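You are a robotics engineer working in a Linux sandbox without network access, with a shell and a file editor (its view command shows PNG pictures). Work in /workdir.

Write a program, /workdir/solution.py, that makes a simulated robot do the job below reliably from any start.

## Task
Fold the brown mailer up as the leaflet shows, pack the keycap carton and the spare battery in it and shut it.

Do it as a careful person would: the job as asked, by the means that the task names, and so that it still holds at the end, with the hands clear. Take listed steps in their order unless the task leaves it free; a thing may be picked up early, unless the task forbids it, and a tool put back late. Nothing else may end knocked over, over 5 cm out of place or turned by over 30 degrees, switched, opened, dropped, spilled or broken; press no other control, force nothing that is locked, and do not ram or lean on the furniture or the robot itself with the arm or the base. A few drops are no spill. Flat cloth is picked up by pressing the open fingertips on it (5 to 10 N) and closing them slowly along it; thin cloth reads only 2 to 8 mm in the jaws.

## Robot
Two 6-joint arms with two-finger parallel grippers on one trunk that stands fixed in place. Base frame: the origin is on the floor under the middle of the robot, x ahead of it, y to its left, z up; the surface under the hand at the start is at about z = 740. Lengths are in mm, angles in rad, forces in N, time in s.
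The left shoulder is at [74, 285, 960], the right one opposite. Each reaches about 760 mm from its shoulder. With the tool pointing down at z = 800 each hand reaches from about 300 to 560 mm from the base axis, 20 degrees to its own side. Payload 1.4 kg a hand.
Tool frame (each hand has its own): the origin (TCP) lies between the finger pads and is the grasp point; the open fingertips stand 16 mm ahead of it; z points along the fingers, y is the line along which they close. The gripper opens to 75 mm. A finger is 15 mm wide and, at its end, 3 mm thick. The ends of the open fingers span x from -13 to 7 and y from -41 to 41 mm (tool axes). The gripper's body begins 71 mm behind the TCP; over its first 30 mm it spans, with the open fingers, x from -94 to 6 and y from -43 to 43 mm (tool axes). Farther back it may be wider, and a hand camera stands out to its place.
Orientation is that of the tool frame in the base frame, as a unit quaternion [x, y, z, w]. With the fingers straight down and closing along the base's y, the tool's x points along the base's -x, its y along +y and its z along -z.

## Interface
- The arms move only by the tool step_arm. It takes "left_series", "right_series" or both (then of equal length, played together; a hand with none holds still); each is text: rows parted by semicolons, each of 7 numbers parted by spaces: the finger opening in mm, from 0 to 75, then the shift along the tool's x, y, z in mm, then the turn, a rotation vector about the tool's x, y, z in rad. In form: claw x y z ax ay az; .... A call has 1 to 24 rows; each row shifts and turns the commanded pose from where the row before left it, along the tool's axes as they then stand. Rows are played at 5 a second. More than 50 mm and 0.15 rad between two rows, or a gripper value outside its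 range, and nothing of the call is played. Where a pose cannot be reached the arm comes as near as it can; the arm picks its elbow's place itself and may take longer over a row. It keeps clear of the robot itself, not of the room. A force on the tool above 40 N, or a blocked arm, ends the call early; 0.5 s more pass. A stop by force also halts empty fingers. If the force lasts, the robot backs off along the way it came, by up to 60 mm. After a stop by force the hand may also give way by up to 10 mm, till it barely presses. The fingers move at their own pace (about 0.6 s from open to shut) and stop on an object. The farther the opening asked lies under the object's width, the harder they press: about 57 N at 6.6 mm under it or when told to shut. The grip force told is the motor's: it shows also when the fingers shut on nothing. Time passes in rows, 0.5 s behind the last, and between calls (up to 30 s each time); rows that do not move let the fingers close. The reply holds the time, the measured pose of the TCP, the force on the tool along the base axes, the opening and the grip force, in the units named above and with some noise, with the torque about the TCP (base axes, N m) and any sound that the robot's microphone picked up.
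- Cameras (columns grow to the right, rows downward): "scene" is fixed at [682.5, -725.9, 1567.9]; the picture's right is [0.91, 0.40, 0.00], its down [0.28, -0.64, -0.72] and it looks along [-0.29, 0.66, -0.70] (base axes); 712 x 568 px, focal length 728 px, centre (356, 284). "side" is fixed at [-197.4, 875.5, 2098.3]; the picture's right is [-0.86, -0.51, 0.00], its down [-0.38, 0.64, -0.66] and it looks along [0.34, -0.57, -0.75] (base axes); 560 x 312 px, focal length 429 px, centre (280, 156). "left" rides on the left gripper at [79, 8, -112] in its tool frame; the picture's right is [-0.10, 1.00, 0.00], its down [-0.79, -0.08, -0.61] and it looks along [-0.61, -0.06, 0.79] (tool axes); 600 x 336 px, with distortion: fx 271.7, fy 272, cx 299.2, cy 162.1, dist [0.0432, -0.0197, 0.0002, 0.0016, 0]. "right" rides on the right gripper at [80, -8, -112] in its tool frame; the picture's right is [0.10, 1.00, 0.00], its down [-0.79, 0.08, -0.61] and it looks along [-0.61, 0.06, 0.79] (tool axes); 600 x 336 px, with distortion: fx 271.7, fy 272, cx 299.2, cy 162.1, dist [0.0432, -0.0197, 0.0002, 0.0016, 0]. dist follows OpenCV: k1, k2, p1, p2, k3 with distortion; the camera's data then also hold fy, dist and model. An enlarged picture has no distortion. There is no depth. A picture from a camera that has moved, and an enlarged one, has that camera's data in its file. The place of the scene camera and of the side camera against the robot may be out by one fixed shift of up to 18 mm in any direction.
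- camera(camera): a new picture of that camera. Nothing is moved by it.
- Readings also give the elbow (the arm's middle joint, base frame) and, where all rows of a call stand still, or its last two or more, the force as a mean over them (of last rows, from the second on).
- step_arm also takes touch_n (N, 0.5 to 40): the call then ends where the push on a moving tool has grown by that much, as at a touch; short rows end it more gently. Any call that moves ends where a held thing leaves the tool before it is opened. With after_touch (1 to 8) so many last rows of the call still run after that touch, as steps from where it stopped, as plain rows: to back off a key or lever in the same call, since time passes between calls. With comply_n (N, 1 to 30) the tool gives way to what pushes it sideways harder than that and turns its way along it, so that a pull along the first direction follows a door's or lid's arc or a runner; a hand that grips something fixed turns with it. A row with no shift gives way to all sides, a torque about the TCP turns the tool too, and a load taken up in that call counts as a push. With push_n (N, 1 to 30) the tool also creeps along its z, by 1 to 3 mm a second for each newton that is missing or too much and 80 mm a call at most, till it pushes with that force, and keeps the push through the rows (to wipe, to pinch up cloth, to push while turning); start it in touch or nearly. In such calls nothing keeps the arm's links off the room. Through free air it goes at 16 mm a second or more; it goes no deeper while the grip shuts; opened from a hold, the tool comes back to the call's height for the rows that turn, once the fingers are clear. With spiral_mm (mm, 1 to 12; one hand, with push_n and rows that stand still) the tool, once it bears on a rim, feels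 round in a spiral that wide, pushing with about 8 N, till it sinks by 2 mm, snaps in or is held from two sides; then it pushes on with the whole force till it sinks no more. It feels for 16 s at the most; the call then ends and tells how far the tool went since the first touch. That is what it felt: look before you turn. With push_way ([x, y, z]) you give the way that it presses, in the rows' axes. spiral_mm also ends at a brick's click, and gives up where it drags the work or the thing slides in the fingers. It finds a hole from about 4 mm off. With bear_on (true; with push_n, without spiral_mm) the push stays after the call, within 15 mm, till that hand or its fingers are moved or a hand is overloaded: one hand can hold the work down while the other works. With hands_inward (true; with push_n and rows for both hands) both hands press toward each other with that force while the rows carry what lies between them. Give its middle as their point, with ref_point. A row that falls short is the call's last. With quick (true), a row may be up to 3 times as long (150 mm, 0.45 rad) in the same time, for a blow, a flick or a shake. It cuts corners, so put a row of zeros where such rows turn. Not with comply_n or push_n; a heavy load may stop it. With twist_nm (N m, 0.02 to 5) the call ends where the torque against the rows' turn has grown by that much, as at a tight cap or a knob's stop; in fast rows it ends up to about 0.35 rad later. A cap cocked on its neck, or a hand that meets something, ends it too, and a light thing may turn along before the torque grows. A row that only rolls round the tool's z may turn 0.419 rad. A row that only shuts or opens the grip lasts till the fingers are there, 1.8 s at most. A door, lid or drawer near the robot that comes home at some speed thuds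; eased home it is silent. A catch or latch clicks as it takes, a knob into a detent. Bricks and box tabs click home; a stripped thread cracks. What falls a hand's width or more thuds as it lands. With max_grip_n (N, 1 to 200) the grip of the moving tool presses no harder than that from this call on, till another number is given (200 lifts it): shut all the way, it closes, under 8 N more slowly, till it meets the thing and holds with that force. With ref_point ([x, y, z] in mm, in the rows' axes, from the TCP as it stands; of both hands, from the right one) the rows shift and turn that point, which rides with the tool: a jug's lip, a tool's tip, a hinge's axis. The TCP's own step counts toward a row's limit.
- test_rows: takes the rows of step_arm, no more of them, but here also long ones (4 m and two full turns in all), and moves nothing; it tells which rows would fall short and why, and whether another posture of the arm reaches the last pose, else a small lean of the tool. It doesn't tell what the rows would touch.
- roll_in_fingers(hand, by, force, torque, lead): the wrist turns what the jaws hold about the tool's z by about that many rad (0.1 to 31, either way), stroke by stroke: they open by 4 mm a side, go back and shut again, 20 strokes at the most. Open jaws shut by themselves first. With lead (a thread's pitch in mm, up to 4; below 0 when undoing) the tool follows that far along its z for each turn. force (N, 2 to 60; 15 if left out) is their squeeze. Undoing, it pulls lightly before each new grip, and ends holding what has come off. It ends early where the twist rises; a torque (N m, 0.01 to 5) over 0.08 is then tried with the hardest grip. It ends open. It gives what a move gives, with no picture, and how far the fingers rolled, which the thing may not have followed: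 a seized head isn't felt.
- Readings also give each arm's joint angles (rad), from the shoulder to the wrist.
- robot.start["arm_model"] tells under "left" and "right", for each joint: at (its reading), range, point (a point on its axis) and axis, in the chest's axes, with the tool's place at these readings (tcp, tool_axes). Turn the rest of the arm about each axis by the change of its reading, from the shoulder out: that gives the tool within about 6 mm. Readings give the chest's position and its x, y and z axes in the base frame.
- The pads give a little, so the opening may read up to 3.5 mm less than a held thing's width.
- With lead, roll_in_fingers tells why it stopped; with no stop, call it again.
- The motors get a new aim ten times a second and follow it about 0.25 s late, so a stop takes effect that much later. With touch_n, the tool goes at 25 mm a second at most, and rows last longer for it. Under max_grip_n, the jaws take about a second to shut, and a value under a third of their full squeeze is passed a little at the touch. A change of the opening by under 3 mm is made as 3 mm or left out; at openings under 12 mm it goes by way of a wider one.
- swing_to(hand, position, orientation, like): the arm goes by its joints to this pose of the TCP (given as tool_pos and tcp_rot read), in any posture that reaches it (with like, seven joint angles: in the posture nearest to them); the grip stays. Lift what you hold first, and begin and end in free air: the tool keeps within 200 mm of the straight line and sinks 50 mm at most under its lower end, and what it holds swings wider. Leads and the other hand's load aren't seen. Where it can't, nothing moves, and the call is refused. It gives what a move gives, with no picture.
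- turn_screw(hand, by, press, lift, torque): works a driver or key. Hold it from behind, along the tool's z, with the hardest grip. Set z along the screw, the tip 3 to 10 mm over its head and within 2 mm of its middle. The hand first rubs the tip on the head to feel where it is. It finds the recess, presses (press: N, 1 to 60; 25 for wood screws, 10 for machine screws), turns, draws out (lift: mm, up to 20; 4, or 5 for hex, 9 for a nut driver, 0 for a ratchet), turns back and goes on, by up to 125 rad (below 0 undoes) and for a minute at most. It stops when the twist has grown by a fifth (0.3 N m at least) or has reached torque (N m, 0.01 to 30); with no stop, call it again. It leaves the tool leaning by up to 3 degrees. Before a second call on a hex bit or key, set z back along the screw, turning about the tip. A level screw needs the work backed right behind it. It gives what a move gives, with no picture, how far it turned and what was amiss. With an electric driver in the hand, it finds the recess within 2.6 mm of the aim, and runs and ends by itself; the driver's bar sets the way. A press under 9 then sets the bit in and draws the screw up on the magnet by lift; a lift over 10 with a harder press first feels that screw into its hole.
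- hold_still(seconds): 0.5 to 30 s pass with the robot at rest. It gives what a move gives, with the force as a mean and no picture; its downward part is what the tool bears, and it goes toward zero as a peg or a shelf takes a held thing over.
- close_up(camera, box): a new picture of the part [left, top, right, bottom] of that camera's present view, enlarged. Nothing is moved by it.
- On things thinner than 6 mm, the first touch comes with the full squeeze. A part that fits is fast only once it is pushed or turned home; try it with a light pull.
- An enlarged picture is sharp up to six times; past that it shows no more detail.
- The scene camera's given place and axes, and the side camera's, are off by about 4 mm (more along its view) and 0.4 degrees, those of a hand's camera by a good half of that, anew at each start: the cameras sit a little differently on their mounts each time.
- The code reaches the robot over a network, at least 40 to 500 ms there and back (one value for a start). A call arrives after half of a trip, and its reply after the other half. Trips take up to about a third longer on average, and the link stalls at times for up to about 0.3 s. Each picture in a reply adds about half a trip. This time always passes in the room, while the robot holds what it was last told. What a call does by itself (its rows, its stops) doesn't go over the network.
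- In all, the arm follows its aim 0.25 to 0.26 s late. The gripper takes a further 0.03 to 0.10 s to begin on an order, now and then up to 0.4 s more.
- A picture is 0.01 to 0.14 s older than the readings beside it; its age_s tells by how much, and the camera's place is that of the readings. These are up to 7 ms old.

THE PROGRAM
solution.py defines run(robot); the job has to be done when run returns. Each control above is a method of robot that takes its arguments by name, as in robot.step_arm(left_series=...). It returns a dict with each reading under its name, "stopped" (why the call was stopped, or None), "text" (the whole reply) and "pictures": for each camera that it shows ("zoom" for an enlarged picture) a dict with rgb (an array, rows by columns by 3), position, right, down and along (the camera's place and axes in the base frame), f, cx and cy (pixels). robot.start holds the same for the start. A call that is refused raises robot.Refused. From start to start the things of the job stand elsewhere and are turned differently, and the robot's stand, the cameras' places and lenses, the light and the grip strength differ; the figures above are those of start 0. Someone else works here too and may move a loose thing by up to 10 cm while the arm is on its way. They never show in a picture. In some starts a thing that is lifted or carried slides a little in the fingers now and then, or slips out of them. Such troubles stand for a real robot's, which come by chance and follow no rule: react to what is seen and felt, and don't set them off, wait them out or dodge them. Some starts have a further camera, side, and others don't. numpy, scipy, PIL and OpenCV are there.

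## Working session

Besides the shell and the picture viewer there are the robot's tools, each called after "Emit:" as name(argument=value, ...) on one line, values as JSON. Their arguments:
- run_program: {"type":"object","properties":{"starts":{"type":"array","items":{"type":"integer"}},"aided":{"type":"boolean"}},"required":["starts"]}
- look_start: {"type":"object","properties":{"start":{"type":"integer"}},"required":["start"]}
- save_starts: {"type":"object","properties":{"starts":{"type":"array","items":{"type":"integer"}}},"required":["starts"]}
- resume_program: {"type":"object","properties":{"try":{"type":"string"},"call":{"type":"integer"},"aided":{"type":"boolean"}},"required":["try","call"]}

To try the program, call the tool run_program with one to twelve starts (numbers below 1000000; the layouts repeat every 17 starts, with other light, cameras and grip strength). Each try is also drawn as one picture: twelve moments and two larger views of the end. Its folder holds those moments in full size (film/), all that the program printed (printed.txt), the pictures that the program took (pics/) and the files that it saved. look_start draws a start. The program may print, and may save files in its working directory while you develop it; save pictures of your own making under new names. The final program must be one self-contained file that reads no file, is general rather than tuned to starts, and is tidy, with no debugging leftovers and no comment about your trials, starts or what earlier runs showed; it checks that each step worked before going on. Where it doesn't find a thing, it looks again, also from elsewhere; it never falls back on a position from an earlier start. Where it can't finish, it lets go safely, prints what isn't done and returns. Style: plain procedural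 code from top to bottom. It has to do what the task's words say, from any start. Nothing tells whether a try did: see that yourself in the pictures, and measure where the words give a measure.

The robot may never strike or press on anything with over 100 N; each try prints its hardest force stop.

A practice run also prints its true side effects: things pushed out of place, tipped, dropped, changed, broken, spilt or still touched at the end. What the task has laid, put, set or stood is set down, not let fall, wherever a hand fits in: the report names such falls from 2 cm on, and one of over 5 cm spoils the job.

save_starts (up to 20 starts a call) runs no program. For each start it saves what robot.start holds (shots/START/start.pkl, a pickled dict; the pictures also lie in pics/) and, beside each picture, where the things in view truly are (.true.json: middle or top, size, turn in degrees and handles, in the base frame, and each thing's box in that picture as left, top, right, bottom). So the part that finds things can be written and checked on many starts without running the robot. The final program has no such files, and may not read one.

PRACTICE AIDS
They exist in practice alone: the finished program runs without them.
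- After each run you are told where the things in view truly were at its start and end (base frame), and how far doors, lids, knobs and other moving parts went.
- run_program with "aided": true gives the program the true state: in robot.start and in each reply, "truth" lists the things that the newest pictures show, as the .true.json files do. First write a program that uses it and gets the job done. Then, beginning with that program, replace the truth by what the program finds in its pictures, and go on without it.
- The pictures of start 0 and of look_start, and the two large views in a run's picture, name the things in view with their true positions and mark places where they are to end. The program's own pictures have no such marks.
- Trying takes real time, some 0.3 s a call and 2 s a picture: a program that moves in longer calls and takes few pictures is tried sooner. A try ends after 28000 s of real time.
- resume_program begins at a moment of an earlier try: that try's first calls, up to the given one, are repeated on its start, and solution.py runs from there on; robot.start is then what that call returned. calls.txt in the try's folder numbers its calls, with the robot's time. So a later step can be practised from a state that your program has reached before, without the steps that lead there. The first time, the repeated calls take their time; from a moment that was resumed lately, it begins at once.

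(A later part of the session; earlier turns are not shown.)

Emit:
run_program(starts=[0,2,7,10,12,15], aided=true)

```text
start 0: the program ran to its end; ended at 816 s after 440 calls; force stops 0; side effects: spares caps broken; picture: runs/082_start0/film.png
truly, at the start (base frame, mm): brown mailer middle [357.0, -96.0, 741.0], turned -88.0 degrees; keycap carton middle [335.0, -398.0, 748.0], turned -5.0 degrees; brown mailer inside top [361.0, -96.0, 743.0], turned -88.0 degrees; spare battery middle [322.0, 237.0, 749.0], turned -27.0 degrees; brown mailer left front ear middle [271.0, 10.0, 741.0], turned to -0.0 degrees (shut 90.0, open 0.0); brown mailer left outer wall middle [354.0, 23.0, 741.0], turned to -0.0 degrees (shut 90.0, open 0.0); brown mailer left wall top middle [353.0, 56.0, 741.0], turned to 0.0 degrees (shut 90.0, open 0.0); brown mailer left inner wall middle [352.0, 90.0, 741.0], turned to 0.0 degrees (shut 90.0, open 0.0); brown mailer front wall middle [273.0, -99.0, 741.0], turned to 0.0 degrees (shut 90.0, open 0.0); brown mailer left back ear middle [437.0, 15.0, 741.0], turned to 0.0 degrees (shut 90.0, open 0.0); brown mailer back wall middle [442.0, -94.0, 741.0], turned to -0.0 degrees (shut 90.0, open 0.0); brown mailer right front ear middle [277.0, -207.0, 741.0], turned to -0.0 degrees (shut 90.0, open 0.0); brown mailer left lid wing middle [522.0, 8.0, 741.0], turned to 0.0 degrees (shut 90.0, open 0.0); brown mailer right outer wall middle [360.0, -215.0, 741.0], turned to -0.0 degrees (shut 90.0, open 0.0); brown mailer lid middle [524.0, -92.0, 741.0], turned to -0.0 degrees (shut 90.0, open 0.0); brown mailer right back ear middle [443.0, -203.0, 741.0], turned to 0.0 degrees (shut 90.0, open 0.0)
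truly, at the end (base frame, mm): brown mailer middle [368.0, 0.0, 741.0], turned -91.0 degrees; keycap carton middle [369.0, -24.0, 751.0], turned 88.0 degrees; brown mailer inside top [372.0, 0.0, 743.0], turned -91.0 degrees; spare battery middle [367.0, 49.0, 752.0], turned 1.0 degrees; brown mailer left lid wing middle [391.0, 79.0, 851.0], turned to 84.3 degrees (shut 90.0, open 0.0); brown mailer right lid wing middle [389.0, -77.0, 851.0], turned to 88.6 degrees (shut 90.0, open 0.0); brown mailer right wall top middle [367.0, -85.0, 803.0], turned to 85.7 degrees (shut 90.0, open 0.0); brown mailer left wall top middle [368.0, 86.0, 802.0], turned to 90.7 degrees (shut 90.0, open 0.0); brown mailer tuck flap middle [377.0, 0.0, 909.0], turned to 74.1 degrees (shut 90.0, open 0.0); brown mailer right outer wall middle [367.0, -88.0, 772.0], turned to 89.6 degrees (shut 90.0, open 0.0); brown mailer right front ear middle [336.0, -84.0, 771.0], turned to 89.5 degrees (shut 90.0, open 0.0); brown mailer right inner wall middle [367.0, -81.0, 773.0], turned to 93.7 degrees (shut 90.0, open 0.0); brown mailer left outer wall middle [369.0, 89.0, 772.0], turned to 89.6 degrees (shut 90.0, open 0.0); brown mailer left inner wall middle [368.0, 82.0, 772.0], turned to 88.6 degrees (shut 90.0, open 0.0); brown mailer left front ear middle [338.0, 86.0, 771.0], turned to 89.5 degrees (shut 90.0, open 0.0); brown mailer lid middle [412.0, 0.0, 854.0], turned to 7.8 degrees (shut 90.0, open 0.0)
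truly, parts that move: brown mailer left front ear turns from 90 (shut) to 0 (open) degrees: -0 at the start, -27.8 to 161.9 on the way, 89.5 at the end; brown mailer left outer wall turns from 90 (shut) to 0 (open) degrees: -0 at the start, -0.1 to 90.5 on the way, 89.6 at the end; brown mailer left wall top turns from 90 (shut) to 0 (open) degrees: 0 at the start, -0.2 to 98.9 on the way, 90.7 at the end; brown mailer left inner wall turns from 90 (shut) to 0 (open) degrees: 0 at the start, 0 to 112.5 on the way, 88.6 at the end; brown mailer front wall turns from 90 (shut) to 0 (open) degrees: 0 at the start, 0 to 146.4 on the way, 89.7 at the end; brown mailer left back ear turns from 90 (shut) to 0 (open) degrees: 0 at the start, -25 to 160.9 on the way, 89.5 at the end; brown mailer back wall turns from 90 (shut) to 0 (open) degrees: -0 at the start, -0 to 145.5 on the way, 91.3 at the end; brown mailer right front ear turns from 90 (shut) to 0 (open) degrees: -0 at the start, -27.8 to 165.4 on the way, 89.5 at the end

start 2: the program ran to its end; ended at 441 s after 225 calls; force stops 0; side effects: none; picture: runs/082_start2/film.png
truly, at the start (base frame, mm): brown mailer middle [425.0, -9.0, 741.0], turned -160.0 degrees; keycap carton middle [435.0, -382.0, 748.0], turned 26.0 degrees; brown mailer inside top [427.0, -13.0, 743.0], turned -160.0 degrees; spare battery middle [436.0, 187.0, 749.0], turned 63.0 degrees; test card middle [80.0, 540.0, 850.0], turned 3.0 degrees; brown mailer right back ear middle [351.0, -124.0, 741.0], turned to 0.0 degrees (shut 90.0, open 0.0); brown mailer right wall top middle [282.0, -61.0, 741.0], turned to -0.0 degrees (shut 90.0, open 0.0); brown mailer right inner wall middle [250.0, -73.0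, 741.0], turned to -0.0 degrees (shut 90.0, open 0.0); brown mailer right lid wing middle [389.0, -201.0, 741.0], turned to 0.0 degrees (shut 90.0, open 0.0); brown mailer right outer wall middle [313.0, -50.0, 741.0], turned to -0.0 degrees (shut 90.0, open 0.0); brown mailer back wall middle [454.0, -89.0, 741.0], turned to -0.0 degrees (shut 90.0, open 0.0); brown mailer lid middle [482.0, -167.0, 741.0], turned to -0.0 degrees (shut 90.0, open 0.0); brown mailer right front ear middle [295.0, 32.0, 741.0], turned to -0.0 degrees (shut 90.0, open 0.0); brown mailer tuck flap middle [509.0, -241.0, 741.0], turned to -0.0 degrees (shut 90.0, open 0.0); brown mailer front wall middle [397.0, 70.0, 741.0], turned to 0.0 degrees (shut 90.0, open 0.0); brown mailer left back ear middle [556.0, -50.0, 741.0], turned to 0.0 degrees (shut 90.0, open 0.0)
truly, at the end (base frame, mm): brown mailer middle [398.0, 2.0, 741.0], turned -84.0 degrees; keycap carton middle [435.0, -382.0, 748.0], turned 26.0 degrees; brown mailer inside top [402.0, 2.0, 743.0], turned -84.0 degrees; brown mailer right front ear middle [368.0, -86.0, 776.0], turned to 93.2 degrees (shut 90.0, open 0.0); brown mailer left front ear middle [349.0, 81.0, 776.0], turned to 93.1 degrees (shut 90.0, open 0.0); brown mailer right back ear middle [453.0, -76.0, 778.0], turned to 93.5 degrees (shut 90.0, open 0.0); brown mailer left back ear middle [435.0, 90.0, 778.0], turned to 92.5 degrees (shut 90.0, open 0.0); brown mailer right lid wing middle [529.0, -84.0, 831.0], turned to 1.1 degrees (shut 90.0, open 0.0); brown mailer left lid wing middle [508.0, 114.0, 831.0], turned to 0.2 degrees (shut 90.0, open 0.0); brown mailer right outer wall middle [411.0, -116.0, 742.0], turned to 0.0 degrees (shut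 90.0, open 0.0); brown mailer left outer wall middle [385.0, 120.0, 742.0], turned to 0.4 degrees (shut 90.0, open 0.0); brown mailer right wall top middle [415.0, -150.0, 742.0], turned to 0.9 degrees (shut 90.0, open 0.0); brown mailer left wall top middle [381.0, 154.0, 742.0], turned to -0.2 degrees (shut 90.0, open 0.0); brown mailer left inner wall middle [377.0, 187.0, 742.0], turned to 0.1 degrees (shut 90.0, open 0.0); brown mailer right inner wall middle [418.0, -183.0, 742.0], turned to 0.2 degrees (shut 90.0, open 0.0); brown mailer front wall middle [336.0, -5.0, 770.0], turned to 73.5 degrees (shut 90.0, open 0.0)
truly, parts that move: brown mailer right back ear turns from 90 (shut) to 0 (open) degrees: 0 at the start, -25.4 to 161.4 on the way, 93.5 at the end; brown mailer right wall top turns from 90 (shut) to 0 (open) degrees: -0 at the start, -0.3 to 1.6 on the way, 0.9 at the end; brown mailer right inner wall turns from 90 (shut) to 0 (open) degrees: -0 at the start, -0 to 0.3 on the way, 0.2 at the end; brown mailer right lid wing turns from 90 (shut) to 0 (open) degrees: 0 at the start, -0.1 to 5.5 on the way, 1.1 at the end; brown mailer right outer wall turns from 90 (shut) to 0 (open) degrees: -0 at the start, -2 to 0.3 on the way, 0 at the end; brown mailer back wall turns from 90 (shut) to 0 (open) degrees: -0 at the start, -0 to 145.6 on the way, 62.6 at the end; brown mailer lid turns from 90 (shut) to 0 (open) degrees: -0 at the start, -43.5 to 14.4 on the way, -21.1 at the end; brown mailer right front ear turns from 90 (shut) to 0 (open) degrees: -0 at the start, -22.6 to 156.2 on the way, 93.2 at the end

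start 7: the program ran to its end; ended at 927 s after 427 calls; force stops 2, the hardest at 40 N; side effects: spares caps broken; picture: runs/082_start7/film.png
truly, at the start (base frame, mm): brown mailer middle [460.0, 38.0, 741.0], turned -42.0 degrees; keycap carton middle [408.0, -300.0, 748.0], turned -119.0 degrees; brown mailer inside top [462.0, 41.0, 743.0], turned -42.0 degrees; spare battery middle [399.0, 402.0, 749.0], turned 17.0 degrees; brown mailer left wall top middle [347.0, 141.0, 741.0], turned to 0.0 degrees (shut 90.0, open 0.0); brown mailer left inner wall middle [322.0, 163.0, 741.0], turned to 0.0 degrees (shut 90.0, open 0.0); brown mailer left outer wall middle [372.0, 118.0, 741.0], turned to -0.0 degrees (shut 90.0, open 0.0); brown mailer left back ear middle [435.0, 172.0, 741.0], turned to 0.0 degrees (shut 90.0, open 0.0); brown mailer left front ear middle [323.0, 50.0, 741.0], turned to -0.0 degrees (shut 90.0, open 0.0); brown mailer left lid wing middle [499.0, 229.0, 741.0], turned to 0.0 degrees (shut 90.0, open 0.0); brown mailer back wall middle [517.0, 100.0, 741.0], turned to -0.0 degrees (shut 90.0, open 0.0); brown mailer front wall middle [403.0, -24.0, 741.0], turned to 0.0 degrees (shut 90.0, open 0.0); brown mailer lid middle [572.0, 162.0, 741.0], turned to -0.0 degrees (shut 90.0, open 0.0); brown mailer right front ear middle [484.0, -97.0, 741.0], turned to -0.0 degrees (shut 90.0, open 0.0); brown mailer right back ear middle [596.0, 26.0, 741.0], turned to 0.0 degrees (shut 90.0, open 0.0); brown mailer tuck flap middle [626.0, 220.0, 741.0], turned to -0.0 degrees (shut 90.0, open 0.0)
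truly, at the end (base frame, mm): brown mailer middle [336.0, -2.0, 741.0], turned -95.0 degrees; keycap carton middle [339.0, -24.0, 751.0], turned -98.0 degrees; brown mailer inside top [340.0, -2.0, 743.0], turned -95.0 degrees; spare battery middle [343.0, 47.0, 752.0], turned -3.0 degrees; brown mailer right wall top middle [329.0, -87.0, 803.0], turned to 88.0 degrees (shut 90.0, open 0.0); brown mailer left wall top middle [344.0, 83.0, 803.0], turned to 86.6 degrees (shut 90.0, open 0.0); brown mailer right lid wing middle [330.0, -79.0, 778.0], turned to 89.0 degrees (shut 90.0, open 0.0); brown mailer left lid wing middle [344.0, 75.0, 778.0], turned to 89.0 degrees (shut 90.0, open 0.0); brown mailer right outer wall middle [328.0, -90.0, 772.0], turned to 89.5 degrees (shut 90.0, open 0.0); brown mailer left outer wall middle [344.0, 86.0, 772.0], turned to 89.6 degrees (shut 90.0, open 0.0); brown mailer right inner wall middle [329.0, -83.0, 773.0], turned to 91.3 degrees (shut 90.0, open 0.0); brown mailer left inner wall middle [343.0, 79.0, 773.0], turned to 92.8 degrees (shut 90.0, open 0.0); brown mailer left front ear middle [313.0, 86.0, 771.0], turned to 89.5 degrees (shut 90.0, open 0.0); brown mailer right back ear middle [358.0, -89.0, 770.0], turned to 89.5 degrees (shut 90.0, open 0.0); brown mailer right front ear middle [298.0, -84.0, 771.0], turned to 89.5 degrees (shut 90.0, open 0.0); brown mailer left back ear middle [373.0, 80.0, 770.0], turned to 89.5 degrees (shut 90.0, open 0.0)
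truly, parts that move: brown mailer left wall top turns from 90 (shut) to 0 (open) degrees: 0 at the start, -0.2 to 98.8 on the way, 86.6 at the end; brown mailer left inner wall turns from 90 (shut) to 0 (open) degrees: 0 at the start, -0.2 to 111.8 on the way, 92.8 at the end; brown mailer left outer wall turns from 90 (shut) to 0 (open) degrees: -0 at the start, -0.3 to 90.4 on the way, 89.6 at the end; brown mailer left back ear turns from 90 (shut) to 0 (open) degrees: 0 at the start, -25.7 to 155 on the way, 89.5 at the end; brown mailer left front ear turns from 90 (shut) to 0 (open) degrees: -0 at the start, -21.7 to 164.2 on the way, 89.5 at the end; brown mailer left lid wing turns from 90 (shut) to 0 (open) degrees: 0 at the start, -0.1 to 153.7 on the way, 89 at the end; brown mailer back wall turns from 90 (shut) to 0 (open) degrees: -0 at the start, -0 to 145.7 on the way, 91.2 at the end; brown mailer front wall turns from 90 (shut) to 0 (open) degrees: 0 at the start, -0.6 to 144.2 on the way, 89.2 at the end

start 10: the program ran to its end; ended at 67 s after 41 calls; force stops 0; side effects: none; picture: runs/082_start10/film.png
truly, at the start (base frame, mm): brown mailer middle [520.0, 129.0, 741.0], turned 13.0 degrees; keycap carton middle [558.0, -89.0, 748.0], turned 154.0 degrees; brown mailer inside top [519.0, 133.0, 743.0], turned 13.0 degrees; spare battery middle [177.0, 440.0, 749.0], turned 56.0 degrees; brown mailer left lid wing middle [384.0, 270.0, 741.0], turned to 0.0 degrees (shut 90.0, open 0.0); brown mailer left back ear middle [395.0, 185.0, 741.0], turned to 0.0 degrees (shut 90.0, open 0.0); brown mailer left inner wall middle [339.0, 87.0, 741.0], turned to 0.0 degrees (shut 90.0, open 0.0); brown mailer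 left wall top middle [371.0, 94.0, 741.0], turned to 0.0 degrees (shut 90.0, open 0.0); brown mailer left outer wall middle [404.0, 102.0, 741.0], turned to -0.0 degrees (shut 90.0, open 0.0); brown mailer lid middle [481.0, 292.0, 741.0], turned to -0.0 degrees (shut 90.0, open 0.0); brown mailer back wall middle [500.0, 212.0, 741.0], turned to -0.0 degrees (shut 90.0, open 0.0); brown mailer tuck flap middle [463.0, 369.0, 741.0], turned to -0.0 degrees (shut 90.0, open 0.0); brown mailer left front ear middle [433.0, 23.0, 741.0], turned to -0.0 degrees (shut 90.0, open 0.0); brown mailer right lid wing middle [578.0, 315.0, 741.0], turned to 0.0 degrees (shut 90.0, open 0.0); brown mailer right back ear middle [606.0, 235.0, 741.0], turned to 0.0 degrees (shut 90.0, open 0.0); brown mailer front wall middle [539.0, 47.0, 741.0], turned to 0.0 degrees (shut 90.0, open 0.0)
truly, at the end (base frame, mm): brown mailer middle [520.0, 129.0, 741.0], turned 13.0 degrees; keycap carton middle [558.0, -89.0, 748.0], turned 154.0 degrees; brown mailer inside top [519.0, 133.0, 743.0], turned 13.0 degrees; spare battery middle [177.0, 440.0, 749.0], turned 56.0 degrees; brown mailer left wall top middle [371.0, 94.0, 741.0], turned to 0.0 degrees (shut 90.0, open 0.0); brown mailer left inner wall middle [339.0, 87.0, 741.0], turned to 0.0 degrees (shut 90.0, open 0.0); brown mailer left outer wall middle [404.0, 102.0, 741.0], turned to -0.0 degrees (shut 90.0, open 0.0); brown mailer left back ear middle [395.0, 185.0, 741.0], turned to 0.0 degrees (shut 90.0, open 0.0); brown mailer left front ear middle [433.0, 23.0, 741.0], turned to -0.0 degrees (shut 90.0, open 0.0); brown mailer left lid wing middle [384.0, 270.0, 741.0], turned to 0.0 degrees (shut 90.0, open 0.0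); brown mailer back wall middle [500.0, 212.0, 741.0], turned to -0.0 degrees (shut 90.0, open 0.0); brown mailer front wall middle [539.0, 47.0, 741.0], turned to 0.0 degrees (shut 90.0, open 0.0); brown mailer lid middle [481.0, 292.0, 741.0], turned to -0.0 degrees (shut 90.0, open 0.0); brown mailer right back ear middle [606.0, 235.0, 741.0], turned to 0.0 degrees (shut 90.0, open 0.0); brown mailer tuck flap middle [463.0, 369.0, 741.0], turned to -0.0 degrees (shut 90.0, open 0.0); brown mailer right outer wall middle [636.0, 157.0, 741.0], turned to -0.0 degrees (shut 90.0, open 0.0)
truly, parts that move: brown mailer left lid wing turns from 90 (shut) to 0 (open) degrees: 0 at the start, 0 to 0 on the way, 0 at the end; brown mailer left back ear turns from 90 (shut) to 0 (open) degrees: 0 at the start, 0 to 0 on the way, 0 at the end; brown mailer left inner wall turns from 90 (shut) to 0 (open) degrees: 0 at the start, 0 to 0 on the way, 0 at the end; brown mailer left wall top turns from 90 (shut) to 0 (open) degrees: 0 at the start, 0 to 0 on the way, 0 at the end; brown mailer left outer wall turns from 90 (shut) to 0 (open) degrees: -0 at the start, -0 to -0 on the way, -0 at the end; brown mailer lid turns from 90 (shut) to 0 (open) degrees: -0 at the start, -0 to -0 on the way, -0 at the end; brown mailer back wall turns from 90 (shut) to 0 (open) degrees: -0 at the start, -0 to -0 on the way, -0 at the end; brown mailer tuck flap turns from 90 (shut) to 0 (open) degrees: -0 at the start, -0 to -0 on the way, -0 at the end

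start 12: the program ran to its end; ended at 983 s after 438 calls; force stops 1, the hardest at 40 N; side effects: spare battery was let fall 5 cm into its place; picture: runs/082_start12/film.png
truly, at the start (base frame, mm): brown mailer middle [503.0, -194.0, 741.0], turned 7.0 degrees; keycap carton middle [546.0, -409.0, 748.0], turned -132.0 degrees; brown mailer inside top [503.0, -190.0, 743.0], turned 7.0 degrees; spare battery middle [499.0, 344.0, 749.0], turned 18.0 degrees; test card middle [130.0, 590.0, 850.0], turned 3.0 degrees; brown mailer left front ear middle [406.0, -290.0, 741.0], turned to -0.0 degrees (shut 90.0, open 0.0); brown mailer left inner wall middle [319.0, -217.0, 741.0], turned to -0.0 degrees (shut 90.0, open 0.0); brown mailer left wall top middle [352.0, -213.0, 741.0], turned to -0.0 degrees (shut 90.0, open 0.0); brown mailer left outer wall middle [385.0, -209.0, 741.0], turned to -0.0 degrees (shut 90.0, open 0.0); pass stamp middle [0.0, 690.0, 889.0], turned 0.0 degrees
truly, at the end (base frame, mm): brown mailer middle [379.0, -20.0, 741.0], turned -96.0 degrees; keycap carton middle [546.0, -409.0, 748.0], turned -132.0 degrees; brown mailer inside top [383.0, -21.0, 743.0], turned -96.0 degrees; spare battery middle [395.0, 87.0, 749.0], turned -6.0 degrees; brown mailer left wall top middle [388.0, 64.0, 803.0], turned to 85.9 degrees (shut 90.0, open 0.0); brown mailer left lid wing middle [463.0, 70.0, 852.0], turned to 0.0 degrees (shut 90.0, open 0.0); brown mailer right wall top middle [369.0, -105.0, 803.0], turned to 89.0 degrees (shut 90.0, open 0.0); brown mailer right lid wing middle [441.0, -127.0, 852.0], turned to 0.8 degrees (shut 90.0, open 0.0); brown mailer left outer wall middle [388.0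, 68.0, 772.0], turned to 89.6 degrees (shut 90.0, open 0.0); brown mailer left inner wall middle [388.0, 61.0, 773.0], turned to 93.4 degrees (shut 90.0, open 0.0); brown mailer left front ear middle [358.0, 68.0, 771.0], turned to 89.5 degrees (shut 90.0, open 0.0); brown mailer right front ear middle [339.0, -102.0, 771.0], turned to 89.5 degrees (shut 90.0, open 0.0); brown mailer right outer wall middle [369.0, -108.0, 772.0], turned to 89.5 degrees (shut 90.0, open 0.0); brown mailer right inner wall middle [370.0, -101.0, 773.0], turned to 90.3 degrees (shut 90.0, open 0.0); brown mailer left back ear middle [418.0, 61.0, 771.0], turned to 89.5 degrees (shut 90.0, open 0.0); brown mailer right back ear middle [400.0, -108.0, 771.0], turned to 89.5 degrees (shut 90.0, open 0.0)
truly, parts that move: brown mailer left front ear turns from 90 (shut) to 0 (open) degrees: -0 at the start, -25.9 to 165.1 on the way, 89.5 at the end; brown mailer left inner wall turns from 90 (shut) to 0 (open) degrees: -0 at the start, -0.2 to 109.1 on the way, 93.4 at the end; brown mailer left wall top turns from 90 (shut) to 0 (open) degrees: -0 at the start, -0.2 to 98.8 on the way, 85.9 at the end; brown mailer left outer wall turns from 90 (shut) to 0 (open) degrees: -0 at the start, -0.2 to 90.4 on the way, 89.6 at the end; brown mailer front wall turns from 90 (shut) to 0 (open) degrees: 0 at the start, -0.8 to 145.7 on the way, 89.8 at the end; brown mailer left back ear turns from 90 (shut) to 0 (open) degrees: 0 at the start, -27.9 to 154.1 on the way, 89.5 at the end; brown mailer back wall turns from 90 (shut) to 0 (open) degrees: -0 at the start, -0.1 to 147 on the way, 89.7 at the end; brown mailer left lid wing turns from 90 (shut) to 0 (open) degrees: 0 at the start,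 0 to 0.2 on the way, 0 at the end

start 15: the program ran to its end; ended at 733 s after 402 calls; force stops 0; side effects: none; picture: runs/082_start15/film.png
truly, at the start (base frame, mm): brown mailer middle [270.0, -117.0, 741.0], turned -57.0 degrees; keycap carton middle [330.0, -410.0, 748.0], turned 11.0 degrees; brown mailer inside top [273.0, -115.0, 743.0], turned -57.0 degrees; spare battery middle [424.0, 203.0, 749.0], turned -20.0 degrees; brown mailer left back ear middle [281.0, 19.0, 741.0], turned to 0.0 degrees (shut 90.0, open 0.0); brown mailer left outer wall middle [206.0, -17.0, 741.0], turned to -0.0 degrees (shut 90.0, open 0.0); brown mailer left wall top middle [188.0, 12.0, 741.0], turned to 0.0 degrees (shut 90.0, open 0.0); brown mailer left lid wing middle [358.0, 57.0, 741.0], turned to 0.0 degrees (shut 90.0, open 0.0); brown mailer left inner wall middle [170.0, 40.0, 741.0], turned to 0.0 degrees (shut 90.0, open 0.0); brown mailer back wall middle [341.0, -71.0, 741.0], turned to -0.0 degrees (shut 90.0, open 0.0); brown mailer lid middle [411.0, -27.0, 741.0], turned to -0.0 degrees (shut 90.0, open 0.0); brown mailer left front ear middle [141.0, -70.0, 741.0], turned to -0.0 degrees (shut 90.0, open 0.0); brown mailer right front ear middle [259.0, -253.0, 741.0], turned to -0.0 degrees (shut 90.0, open 0.0); brown mailer right wall top middle [352.0, -246.0, 741.0], turned to 0.0 degrees (shut 90.0, open 0.0); brown mailer right outer wall middle [334.0, -217.0, 741.0], turned to -0.0 degrees (shut 90.0, open 0.0); brown mailer right inner wall middle [370.0, -274.0, 741.0], turned to 0.0 degrees (shut 90.0, open 0.0)
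truly, at the end (base frame, mm): brown mailer middle [367.0, -6.0, 741.0], turned -89.0 degrees; keycap carton middle [371.0, -31.0, 751.0], turned 91.0 degrees; brown mailer inside top [371.0, -6.0, 743.0], turned -89.0 degrees; spare battery middle [369.0, 46.0, 752.0], turned 3.0 degrees; brown mailer right lid wing middle [391.0, -84.0, 852.0], turned to 87.4 degrees (shut 90.0, open 0.0); brown mailer left lid wing middle [390.0, 74.0, 852.0], turned to 83.8 degrees (shut 90.0, open 0.0); brown mailer right wall top middle [368.0, -91.0, 803.0], turned to 84.2 degrees (shut 90.0, open 0.0); brown mailer left wall top middle [366.0, 79.0, 803.0], turned to 87.2 degrees (shut 90.0, open 0.0); brown mailer tuck flap middle [378.0, -6.0, 909.0], turned to 75.5 degrees (shut 90.0, open 0.0); brown mailer right outer wall middle [368.0, -95.0, 772.0], turned to 89.6 degrees (shut 90.0, open 0.0); brown mailer right inner wall middle [368.0, -87.0, 773.0], turned to 95.1 degrees (shut 90.0, open 0.0); brown mailer right front ear middle [338.0, -91.0, 771.0], turned to 89.5 degrees (shut 90.0, open 0.0); brown mailer left outer wall middle [366.0, 82.0, 772.0], turned to 89.6 degrees (shut 90.0, open 0.0); brown mailer left inner wall middle [366.0, 75.0, 773.0], turned to 92.1 degrees (shut 90.0, open 0.0); brown mailer left front ear middle [336.0, 79.0, 771.0], turned to 89.5 degrees (shut 90.0, open 0.0); brown mailer right back ear middle [398.0, -91.0, 770.0], turned to 89.5 degrees (shut 90.0, open 0.0)
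truly, parts that move: brown mailer left back ear turns from 90 (shut) to 0 (open) degrees: 0 at the start, -25.9 to 159.5 on the way, 89.5 at the end; brown mailer left outer wall turns from 90 (shut) to 0 (open) degrees: -0 at the start, -0 to 90.4 on the way, 89.6 at the end; brown mailer left wall top turns from 90 (shut) to 0 (open) degrees: 0 at the start, -0.2 to 98.9 on the way, 87.2 at the end; brown mailer left lid wing turns from 90 (shut) to 0 (open) degrees: 0 at the start, -0.1 to 163.5 on the way, 83.8 at the end; brown mailer left inner wall turns from 90 (shut) to 0 (open) degrees: 0 at the start, -0.1 to 111.4 on the way, 92.1 at the end; brown mailer back wall turns from 90 (shut) to 0 (open) degrees: -0 at the start, -0 to 145.8 on the way, 91.3 at the end; brown mailer lid turns from 90 (shut) to 0 (open) degrees: -0 at the start, -42.5 to 27.7 on the way, 7.1 at the end; brown mailer left front ear turns from 90 (shut) to 0 (open) degrees: -0 at the start, -26 to 158.2 on the way, 89.5 at the end
```

```bash
cd /workdir; ls runs | tail -8; wc -l src/*; for k in 0; do cut -c1-260 runs/082_start$k/log.txt | tail -120; done
```

```text
080_start5
081_start5
082_start0
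082_start10
082_start12
082_start15
082_start2
082_start7
  377 src/a_base.py
   72 src/b_model.py
  247 src/c_see.py
  155 src/d_look.py
  107 src/e_table.py
  288 src/f_fold.py
  166 src/g_pack.py
  133 src/h_shut.py
  117 src/i_run.py
 1662 total
== survey #0 t0
 box [358.8 -96.2 -88.6] off [ 1.8 -0.2 -0.6] joints [ 0.7 -0.2 -0.  -2.2  1.6  1.2] [-0.2 -0.1 -0.  -1.4 -0.6  1.5] items [325.7 236.3 154. ] [ 335.7 -396.7  175. ]
== handle battery put_aside #27 t37
  item0 #29 locate:1296 battery [326.4 236.3 153. ] clar 0.75 err [ 2.6 -0.5  0.6] z 9 tilt 0 
  item1 #43 locate:1296 battery [364.7 327.3   1. ] clar 0.76 err [ 2.9 -0.5  0.6] z 9 tilt 0 
 look2 #48 t66 handle:1364 sh0.65 0.5s box [359 -96 -89] moved [0 0 0] err [-0.1  0.5 -0. ] 
== handle carton put_aside #48 t66
 look3 #51 t66 make_room:1619 sh0.66 0.5s box [359 -96 -89] moved [0 0 0] err [-0.1  0.6 -0. ] 
== slide_mailer  17 #51 t66
 look4 #61 t81 slide_mailer:954 sh0.67 0.5s box [339 -67 -94] moved [ 1 -7  1] err [-0.2 -0.3  0.7] 
== achieve fold the front wall R #61 t81
 look5 #70 t100 raise_front:1046 sh0.46 0.1s box [337 -66 -94] moved [-1  0  0] err [-1.7 -0.2  0.9] front=-0(+2) | H -11 41 6 (0 -5 -17) W 42 -46 63 (-0.5 1.0 -1.9) g62 lag -13 43 14
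fold the front wall: the front wall's edge slipped off the finger
 look6 #77 t113 achieve:1607 sh0.64 1.0s box [338 -66 -94] moved [1 0 0] err [-0.8  1.2  0.7] Rfe=-0 front=-0 Lfe=0 
 look7 #86 t133 raise_front:1046 sh0.47 0.1s box [337 -66 -94] moved [-1  0  0] err [-1.1  1.1  1. ] front=-0(+2) | H -11 43 6 (1 -5 -18) W 43 -45 63 (-0.6 1.2 -2.0) g62 lag -12 43 14
fold the front wall: the front wall's edge slipped off the finger
 look8 #93 t146 achieve:1607 sh0.65 1.0s box [339 -66 -94] moved [2 0 0] err [0.2 1.2 0.8] Rfe=0 front=-0 Lfe=0 
 look9 #102 t166 raise_front:1046 sh0.26 0.1s box [340 -68 -92] moved [ 1 -2  2] err [-1.5  1.1  0.5] front=47 | H -10 45 6 (-0 -5 -17) W 63 -93 47 (-1.5 6.9 -1.9) g63 lag 8 -4 -3
 look10 #111 t191 achieve:1607 sh0.66 1.0s box [342 -68 -92] moved [2 0 0] err [ 0.7  0.9 -0.1] Rfe=-13 front=87 Lfe=-13 
== achieve fold the back wall R #111 t191
 look11 #118 t211 raise_back:1100 sh0.68 0.1s box [341 -68 -92] moved [-1  0  0] err [0.3 1.3 0.8] front=75(+10)! back=4(-3) | H -5 -14 7 (1 1 -18) W 111 212 42 (0.0 0.1 0.2) g62 lag 3 -1 -1
fold the back wall: the lid's edge slipped off the finger
 look12 #124 t222 achieve:1607 sh0.59 1.3s box [341 -68 -92] moved [0 0 0] err [-0.3  1.  -0.1] TILT 3 Rbe=0 front=75 back=4(-4) Lbe=0 
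 look13 #131 t242 raise_back:1100 sh0.70 0.1s box [342 -68 -92] moved [0 0 0] err [0.1 1.5 0.7] back=6 | H -8 -12 7 (0 -0 -17) W 111 212 42 (-0.2 0.2 -0.1) g62 lag 3 -1 -0
   #134 the left forearm leant on something, up to 5 N
   #136 the left forearm leant on something, up to 7 N
   #137 the left forearm leant on something, up to 7 N
   lag [ 5.  1. -1.] [-1.  0. -1.]
 look14 #141 t277 achieve:1607 sh0.56 1.4s box [345 -69 -91] moved [ 3 -1  1] err [1.  1.2 0. ] Rbe=-11 lid=-21 Lbe=-11(-2) 
== slide_mailer  6 #141 t277
 look15 #150 t291 slide_mailer:954 sh0.25 2.6s box [374 -12 -90] moved [ -4 -12   0] err [0.8 0.1 0.1] lid=-21(+7) 
 look16 #159 t305 slide_mailer:954 sh0.32 2.6s box [377   0 -90] moved [-1  0  0] err [0.2 0.7 0.5] 
== achieve fold the ears R #159 t305
 look17 #175 t348 achieve:1607 sh0.68 1.9s box [377  -1 -90] moved [0 0 0] err [0.1 1.4 0.5] Rfe=96 Rbe=89 
== achieve fold the ears L #175 t348
 look18 #191 t390 achieve:1607 sh0.69 1.5s box [377  -1 -90] moved [0 0 0] err [0.2 1.1 0.4] Lfe=94 Lbe=93 
== achieve lock the side wall R #191 t390
 look19 #204 t426 lift_side_flap:1175 sh0.61 0.1s box [378  -1 -90] moved [1 0 0] err [ 0.8 -0.3  0.4] Rinner=11 Rtop=15(-2) Router=44 front=88 back=83 | H -24 5 9 (4 0 -19) W 159 -10 105 (-1.7 1.2 -1.5) g63 lag -2 -2 1
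   lag [ 3.  3. -1.] [ 1. -0. -0.]
 look20 #221 t459 achieve:1607 sh0.61 1.3s box [378  -2 -90] moved [0 0 0] err [ 0.   0.7 -0.1] Rinner=65(-2) Rtop=48(+2) Router=51 Rfe=89(+6) Rbe=87(+4) lid=-20 
   #228 heard: click, click
 look21 #235 t491 achieve:1607 sh0.67 0.7s box [379  -2 -89] moved [1 0 0] err [1.4 0.3 0.2] Rinner=93(-3) Rtop=86(+4) Router=90 Rbe=90 lid=-20 
== achieve lock the side wall L #235 t491
 look22 #244 t512 lift_side_flap:1175 sh0.54 0.1s box [378  -2 -89] moved [-1  0  0] err [ 0.5 -0.   0.4] Rinner=93(-3) Rtop=86(+4) Linner=11 back=88 Ltop=14 Louter=43 | H -23 4 9 (4 1 -19) W 160 -8 105 (-2.1 1.2 -2.0) g62 lag -1 -0 1
   #253 heard: click, click
 look23 #260 t544 achieve:1607 sh0.72 0.7s box [380  -2 -91] moved [ 2  0 -1] err [ 0.4 -0.1 -0.1] Rinner=93(-3) Rtop=86(+4) Linner=88(+2) Ltop=91 Louter=90 Lfe=90 Lbe=90 
== handle battery pack #260 t544
  item24 #262 locate:1296 battery [364.7 328.    1. ] clar 0.77 err [2.9 0.2 0.6] z 9 tilt 0 
  item25 #270 pack:1403 battery [386.1  45.1  -1. ] clar 0.70 err [ 5.3 -1.6 -1.4] z 88 tilt 9 
  item26 #276 pack:1410 battery [379.4  44.4   0. ] clar 0.45 err [ 0.6 -1.4 -0.4] z 12 tilt 0 
 look27 #281 t573 handle:1364 sh0.71 0.4s box [380  -2 -91] moved [0 0 0] err [0.4 0.3 0.8] Rinner=93(-3) Rtop=86(+4) 
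== handle carton pack #281 t573
  item28 #283 locate:1296 carton [ 336.4 -396.7   -5. ] clar 0.98 err [-0.4  1.5  0.6] z 8 tilt 0 
  item29 #292 pack:1403 carton [375.3 -21.5  90. ] clar 0.59 err [-0.4  3.8  1.6] z 89 tilt 2 
   #302 heard: crack
  item30 #303 pack:1410 carton [381.2 -26.   88. ] clar 0.52 err [ 0.4  4.3 -0.4] z 11 tilt 0 
 look31 #308 t607 handle:1364 sh0.71 0.4s box [380  -2 -91] moved [0 0 0] err [0.4 0.3 0.7] Rinner=93(-3) Rtop=86(+4) 
  item32 #310 locate:1296 carton [381.2 -29.4  89. ] clar 0.50 err [0.4 0.9 0.6] z 11 tilt 0 
  item33 #316 pack:1403 carton [379.6 -26.4  89. ] clar 0.49 err [-1.2  2.8  0.6] z 22 tilt 0 
  item34 #327 pack:1410 carton [377.9 -25.4  89. ] clar 0.72 err [-0.9  3.8  1.6] z 11 tilt 0 
 look35 #332 t633 handle:1364 sh0.71 0.5s box [380  -2 -91] moved [0 0 0] err [0.4 0.5 0.7] Rinner=93(-3) Rtop=86(+4) 
== achieve fold the lid's wing R #332 t633
   lag [ 3.  3. -1.] [ 0. -0. -1.]
 look36 #344 t659 achieve:1607 sh0.72 1.0s box [380  -2 -91] moved [0 0 0] err [0.7 0.3 0.8] Rinner=93(-3) Rtop=86(+4) Rwing=89 
== achieve fold the lid's wing L #344 t659
   lag [5. 2. 0.] [ 2.  0. -1.]
 look37 #356 t686 achieve:1607 sh0.74 1.0s box [380  -2 -91] moved [0 0 0] err [0.6 0.3 0.8] Rinner=93(-3) Rtop=86(+4) Lwing=78 
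 look38 #368 t713 achieve:1607 sh0.74 1.0s box [381  -2 -91] moved [0 0 0] err [0.8 0.4 0.8] Rinner=93(-3) Rtop=86(+4) Lwing=80 
 look39 #380 t740 achieve:1607 sh0.73 1.0s box [381  -2 -91] moved [0 0 0] err [0.9 0.5 0.7] Rinner=94(-3) Rtop=86(+4) Lwing=82 
== achieve shut the lid L #380 t740
 look40 #393 t772 lower_lid:1510 sh0.77 0.2s box [379  -3 -89] moved [-2 -1  2] err [ 0.8 -0.7  0.4] Rinner=94(-4) Rtop=86(+4) lid=-24 tuck=118 | H -152 -17 150 (1 0 -3) W 24 65 157 (0.3 0.2 -3.7) g47 lag -0 -1 -0
 look41 #395 t773 lower_lid:1510 sh0.78 0.2s box [378  -3 -89] moved [0 0 0] err [ 0.5 -0.8  0.8] Rinner=94(-4) Rtop=86(+4) lid=-16 tuck=115 | H -154 -10 150 (1 0 -3) W 25 52 159 (0.2 -0.3 -3.3) g44 lag 1 5 0
 look42 #397 t776 lower_lid:1510 sh0.76 0.2s box [378  -3 -89] moved [0 0 0] err [ 0.3 -0.7  0.7] Rinner=94(-4) Rtop=86(+4) back=90 lid=-8 tuck=117 | H -154 -8 150 (1 1 -3) W 25 33 156 (0.0 -0.2 -3.1) g38 lag 1 1 -1
 look43 #399 t777 lower_lid:1510 sh0.79 0.2s box [378  -3 -89] moved [0 0 0] err [ 0.1 -0.8  0.6] Rinner=94(-4) Rtop=86(+4) lid=-2 tuck=116 | H -154 -8 151 (1 1 -3) W 24 20 153 (-0.1 -0.5 -3.1) g38 lag 0 4 2
 look44 #401 t779 lower_lid:1510 sh0.79 0.2s box [377  -3 -89] moved [-1  0  0] err [ 0.6 -0.7  0.4] Rinner=94(-4) Rtop=86(+4) front=90 lid=9 tuck=117 | H -154 -8 151 (1 0 -3) W 24 3 145 (-0.2 -0.5 -3.3) g39 lag 0 2 1
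 look45 #403 t781 lower_lid:1510 sh0.76 0.2s box [377  -3 -89] moved [-1  0  0] err [-0.1 -0.6  0.4] Rinner=94(-4) Rtop=86(+4) lid=17 tuck=116 | H -154 -8 151 (1 0 -3) W 25 -8 136 (-1.0 -0.2 -3.6) g41 lag 1 2 1
 look46 #405 t782 lower_lid:1510 sh0.76 0.2s box [377  -3 -89] moved [0 0 0] err [-0.2 -0.4  0.3] Rinner=94(-4) Rtop=86(+4) lid=23 tuck=117 | H -153 -7 151 (1 1 -3) W 24 -15 129 (-2.0 -0.2 -4.9) g42 lag 0 4 4
 look47 #407 t783 lower_lid:1510 sh0.70 0.2s box [377  -2 -89] moved [0 1 0] err [ 0.8 -0.5  0.6] Rinner=94(-4) Rtop=86(+4) lid=28(-2) tuck=120 | H -153 -8 151 (1 1 -4) W 23 -21 121 (-2.0 -0.3 -5.1) g42 lag -1 5 3
 look48 #409 t785 lower_lid:1510 sh0.72 0.2s box [377  -1 -89] moved [0 0 0] err [ 0.8 -0.1  0.6] Rinner=94(-4) Rtop=86(+4) lid=28 tuck=124 | H -153 -7 151 (1 1 -4) W 22 -21 115 (-2.4 -0.7 -6.2) g42 lag -2 10 6
 look49 #411 t787 lower_lid:1510 sh0.74 0.2s box [375  -1 -89] moved [-1  1  0] err [ 1.7 -0.6  0.6] Rinner=94(-4) Rtop=86(+4) lid=29 Lwing=84(-2) tuck=128 | H -152 -7 151 (1 1 -4) W 20 -23 110 (-2.5 -0.8 -8.1) g41 lag -4 13 9
shut the lid: the lid or its tuck does not follow the fingers
   lag [3. 2. 3.] [ 0.  2. -0.]
 look50 #417 t792 achieve:1607 sh0.73 1.1s box [369   2 -91] moved [-6  2 -2] err [-0.6  1.8  0.9] Rinner=94(-4) Rtop=86(+4) lid=8 tuck=74(+3) 
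shut the lid: the left arm cannot reach
   lag [4. 2. 2.] [-0.  1. -0.]
 look51 #423 t798 achieve:1607 sh0.74 1.1s box [370   1 -91] moved [1 0 0] err [-0.1  1.3  0.8] Rinner=94(-4) Rtop=86(+4) lid=8 Lwing=84(-4) tuck=74(+2) 
shut the lid: the left arm cannot reach
   lag [5. 1. 1.] [-0.  2. -2.]
 look52 #429 t805 achieve:1607 sh0.75 1.1s box [370   1 -91] moved [0 0 0] err [-0.2  1.2  0.8] Rinner=94(-4) Rtop=86(+4) lid=8 Lwing=84(-4) tuck=74(+2) 
shut the lid: the left arm cannot reach
   lag [4. 2. 1.] [0. 2. 1.]
 look53 #435 t811 achieve:1607 sh0.75 1.0s box [370   1 -91] moved [0 0 0] err [-0.1  1.2  0.7] Rinner=94(-4) Rtop=86(+4) lid=8 Lwing=84(-5) tuck=74 
Stopped: could not shut the lid. Not done: shutting the lid.
  peek54 #440 end box [-1  0] -1 | H -111 -20 145 (-0 1 -1) W 118 -12 147 (-0.3 0.8 -2.3) g8 lag 1 4 2
done t815 calls 440 real 872
```

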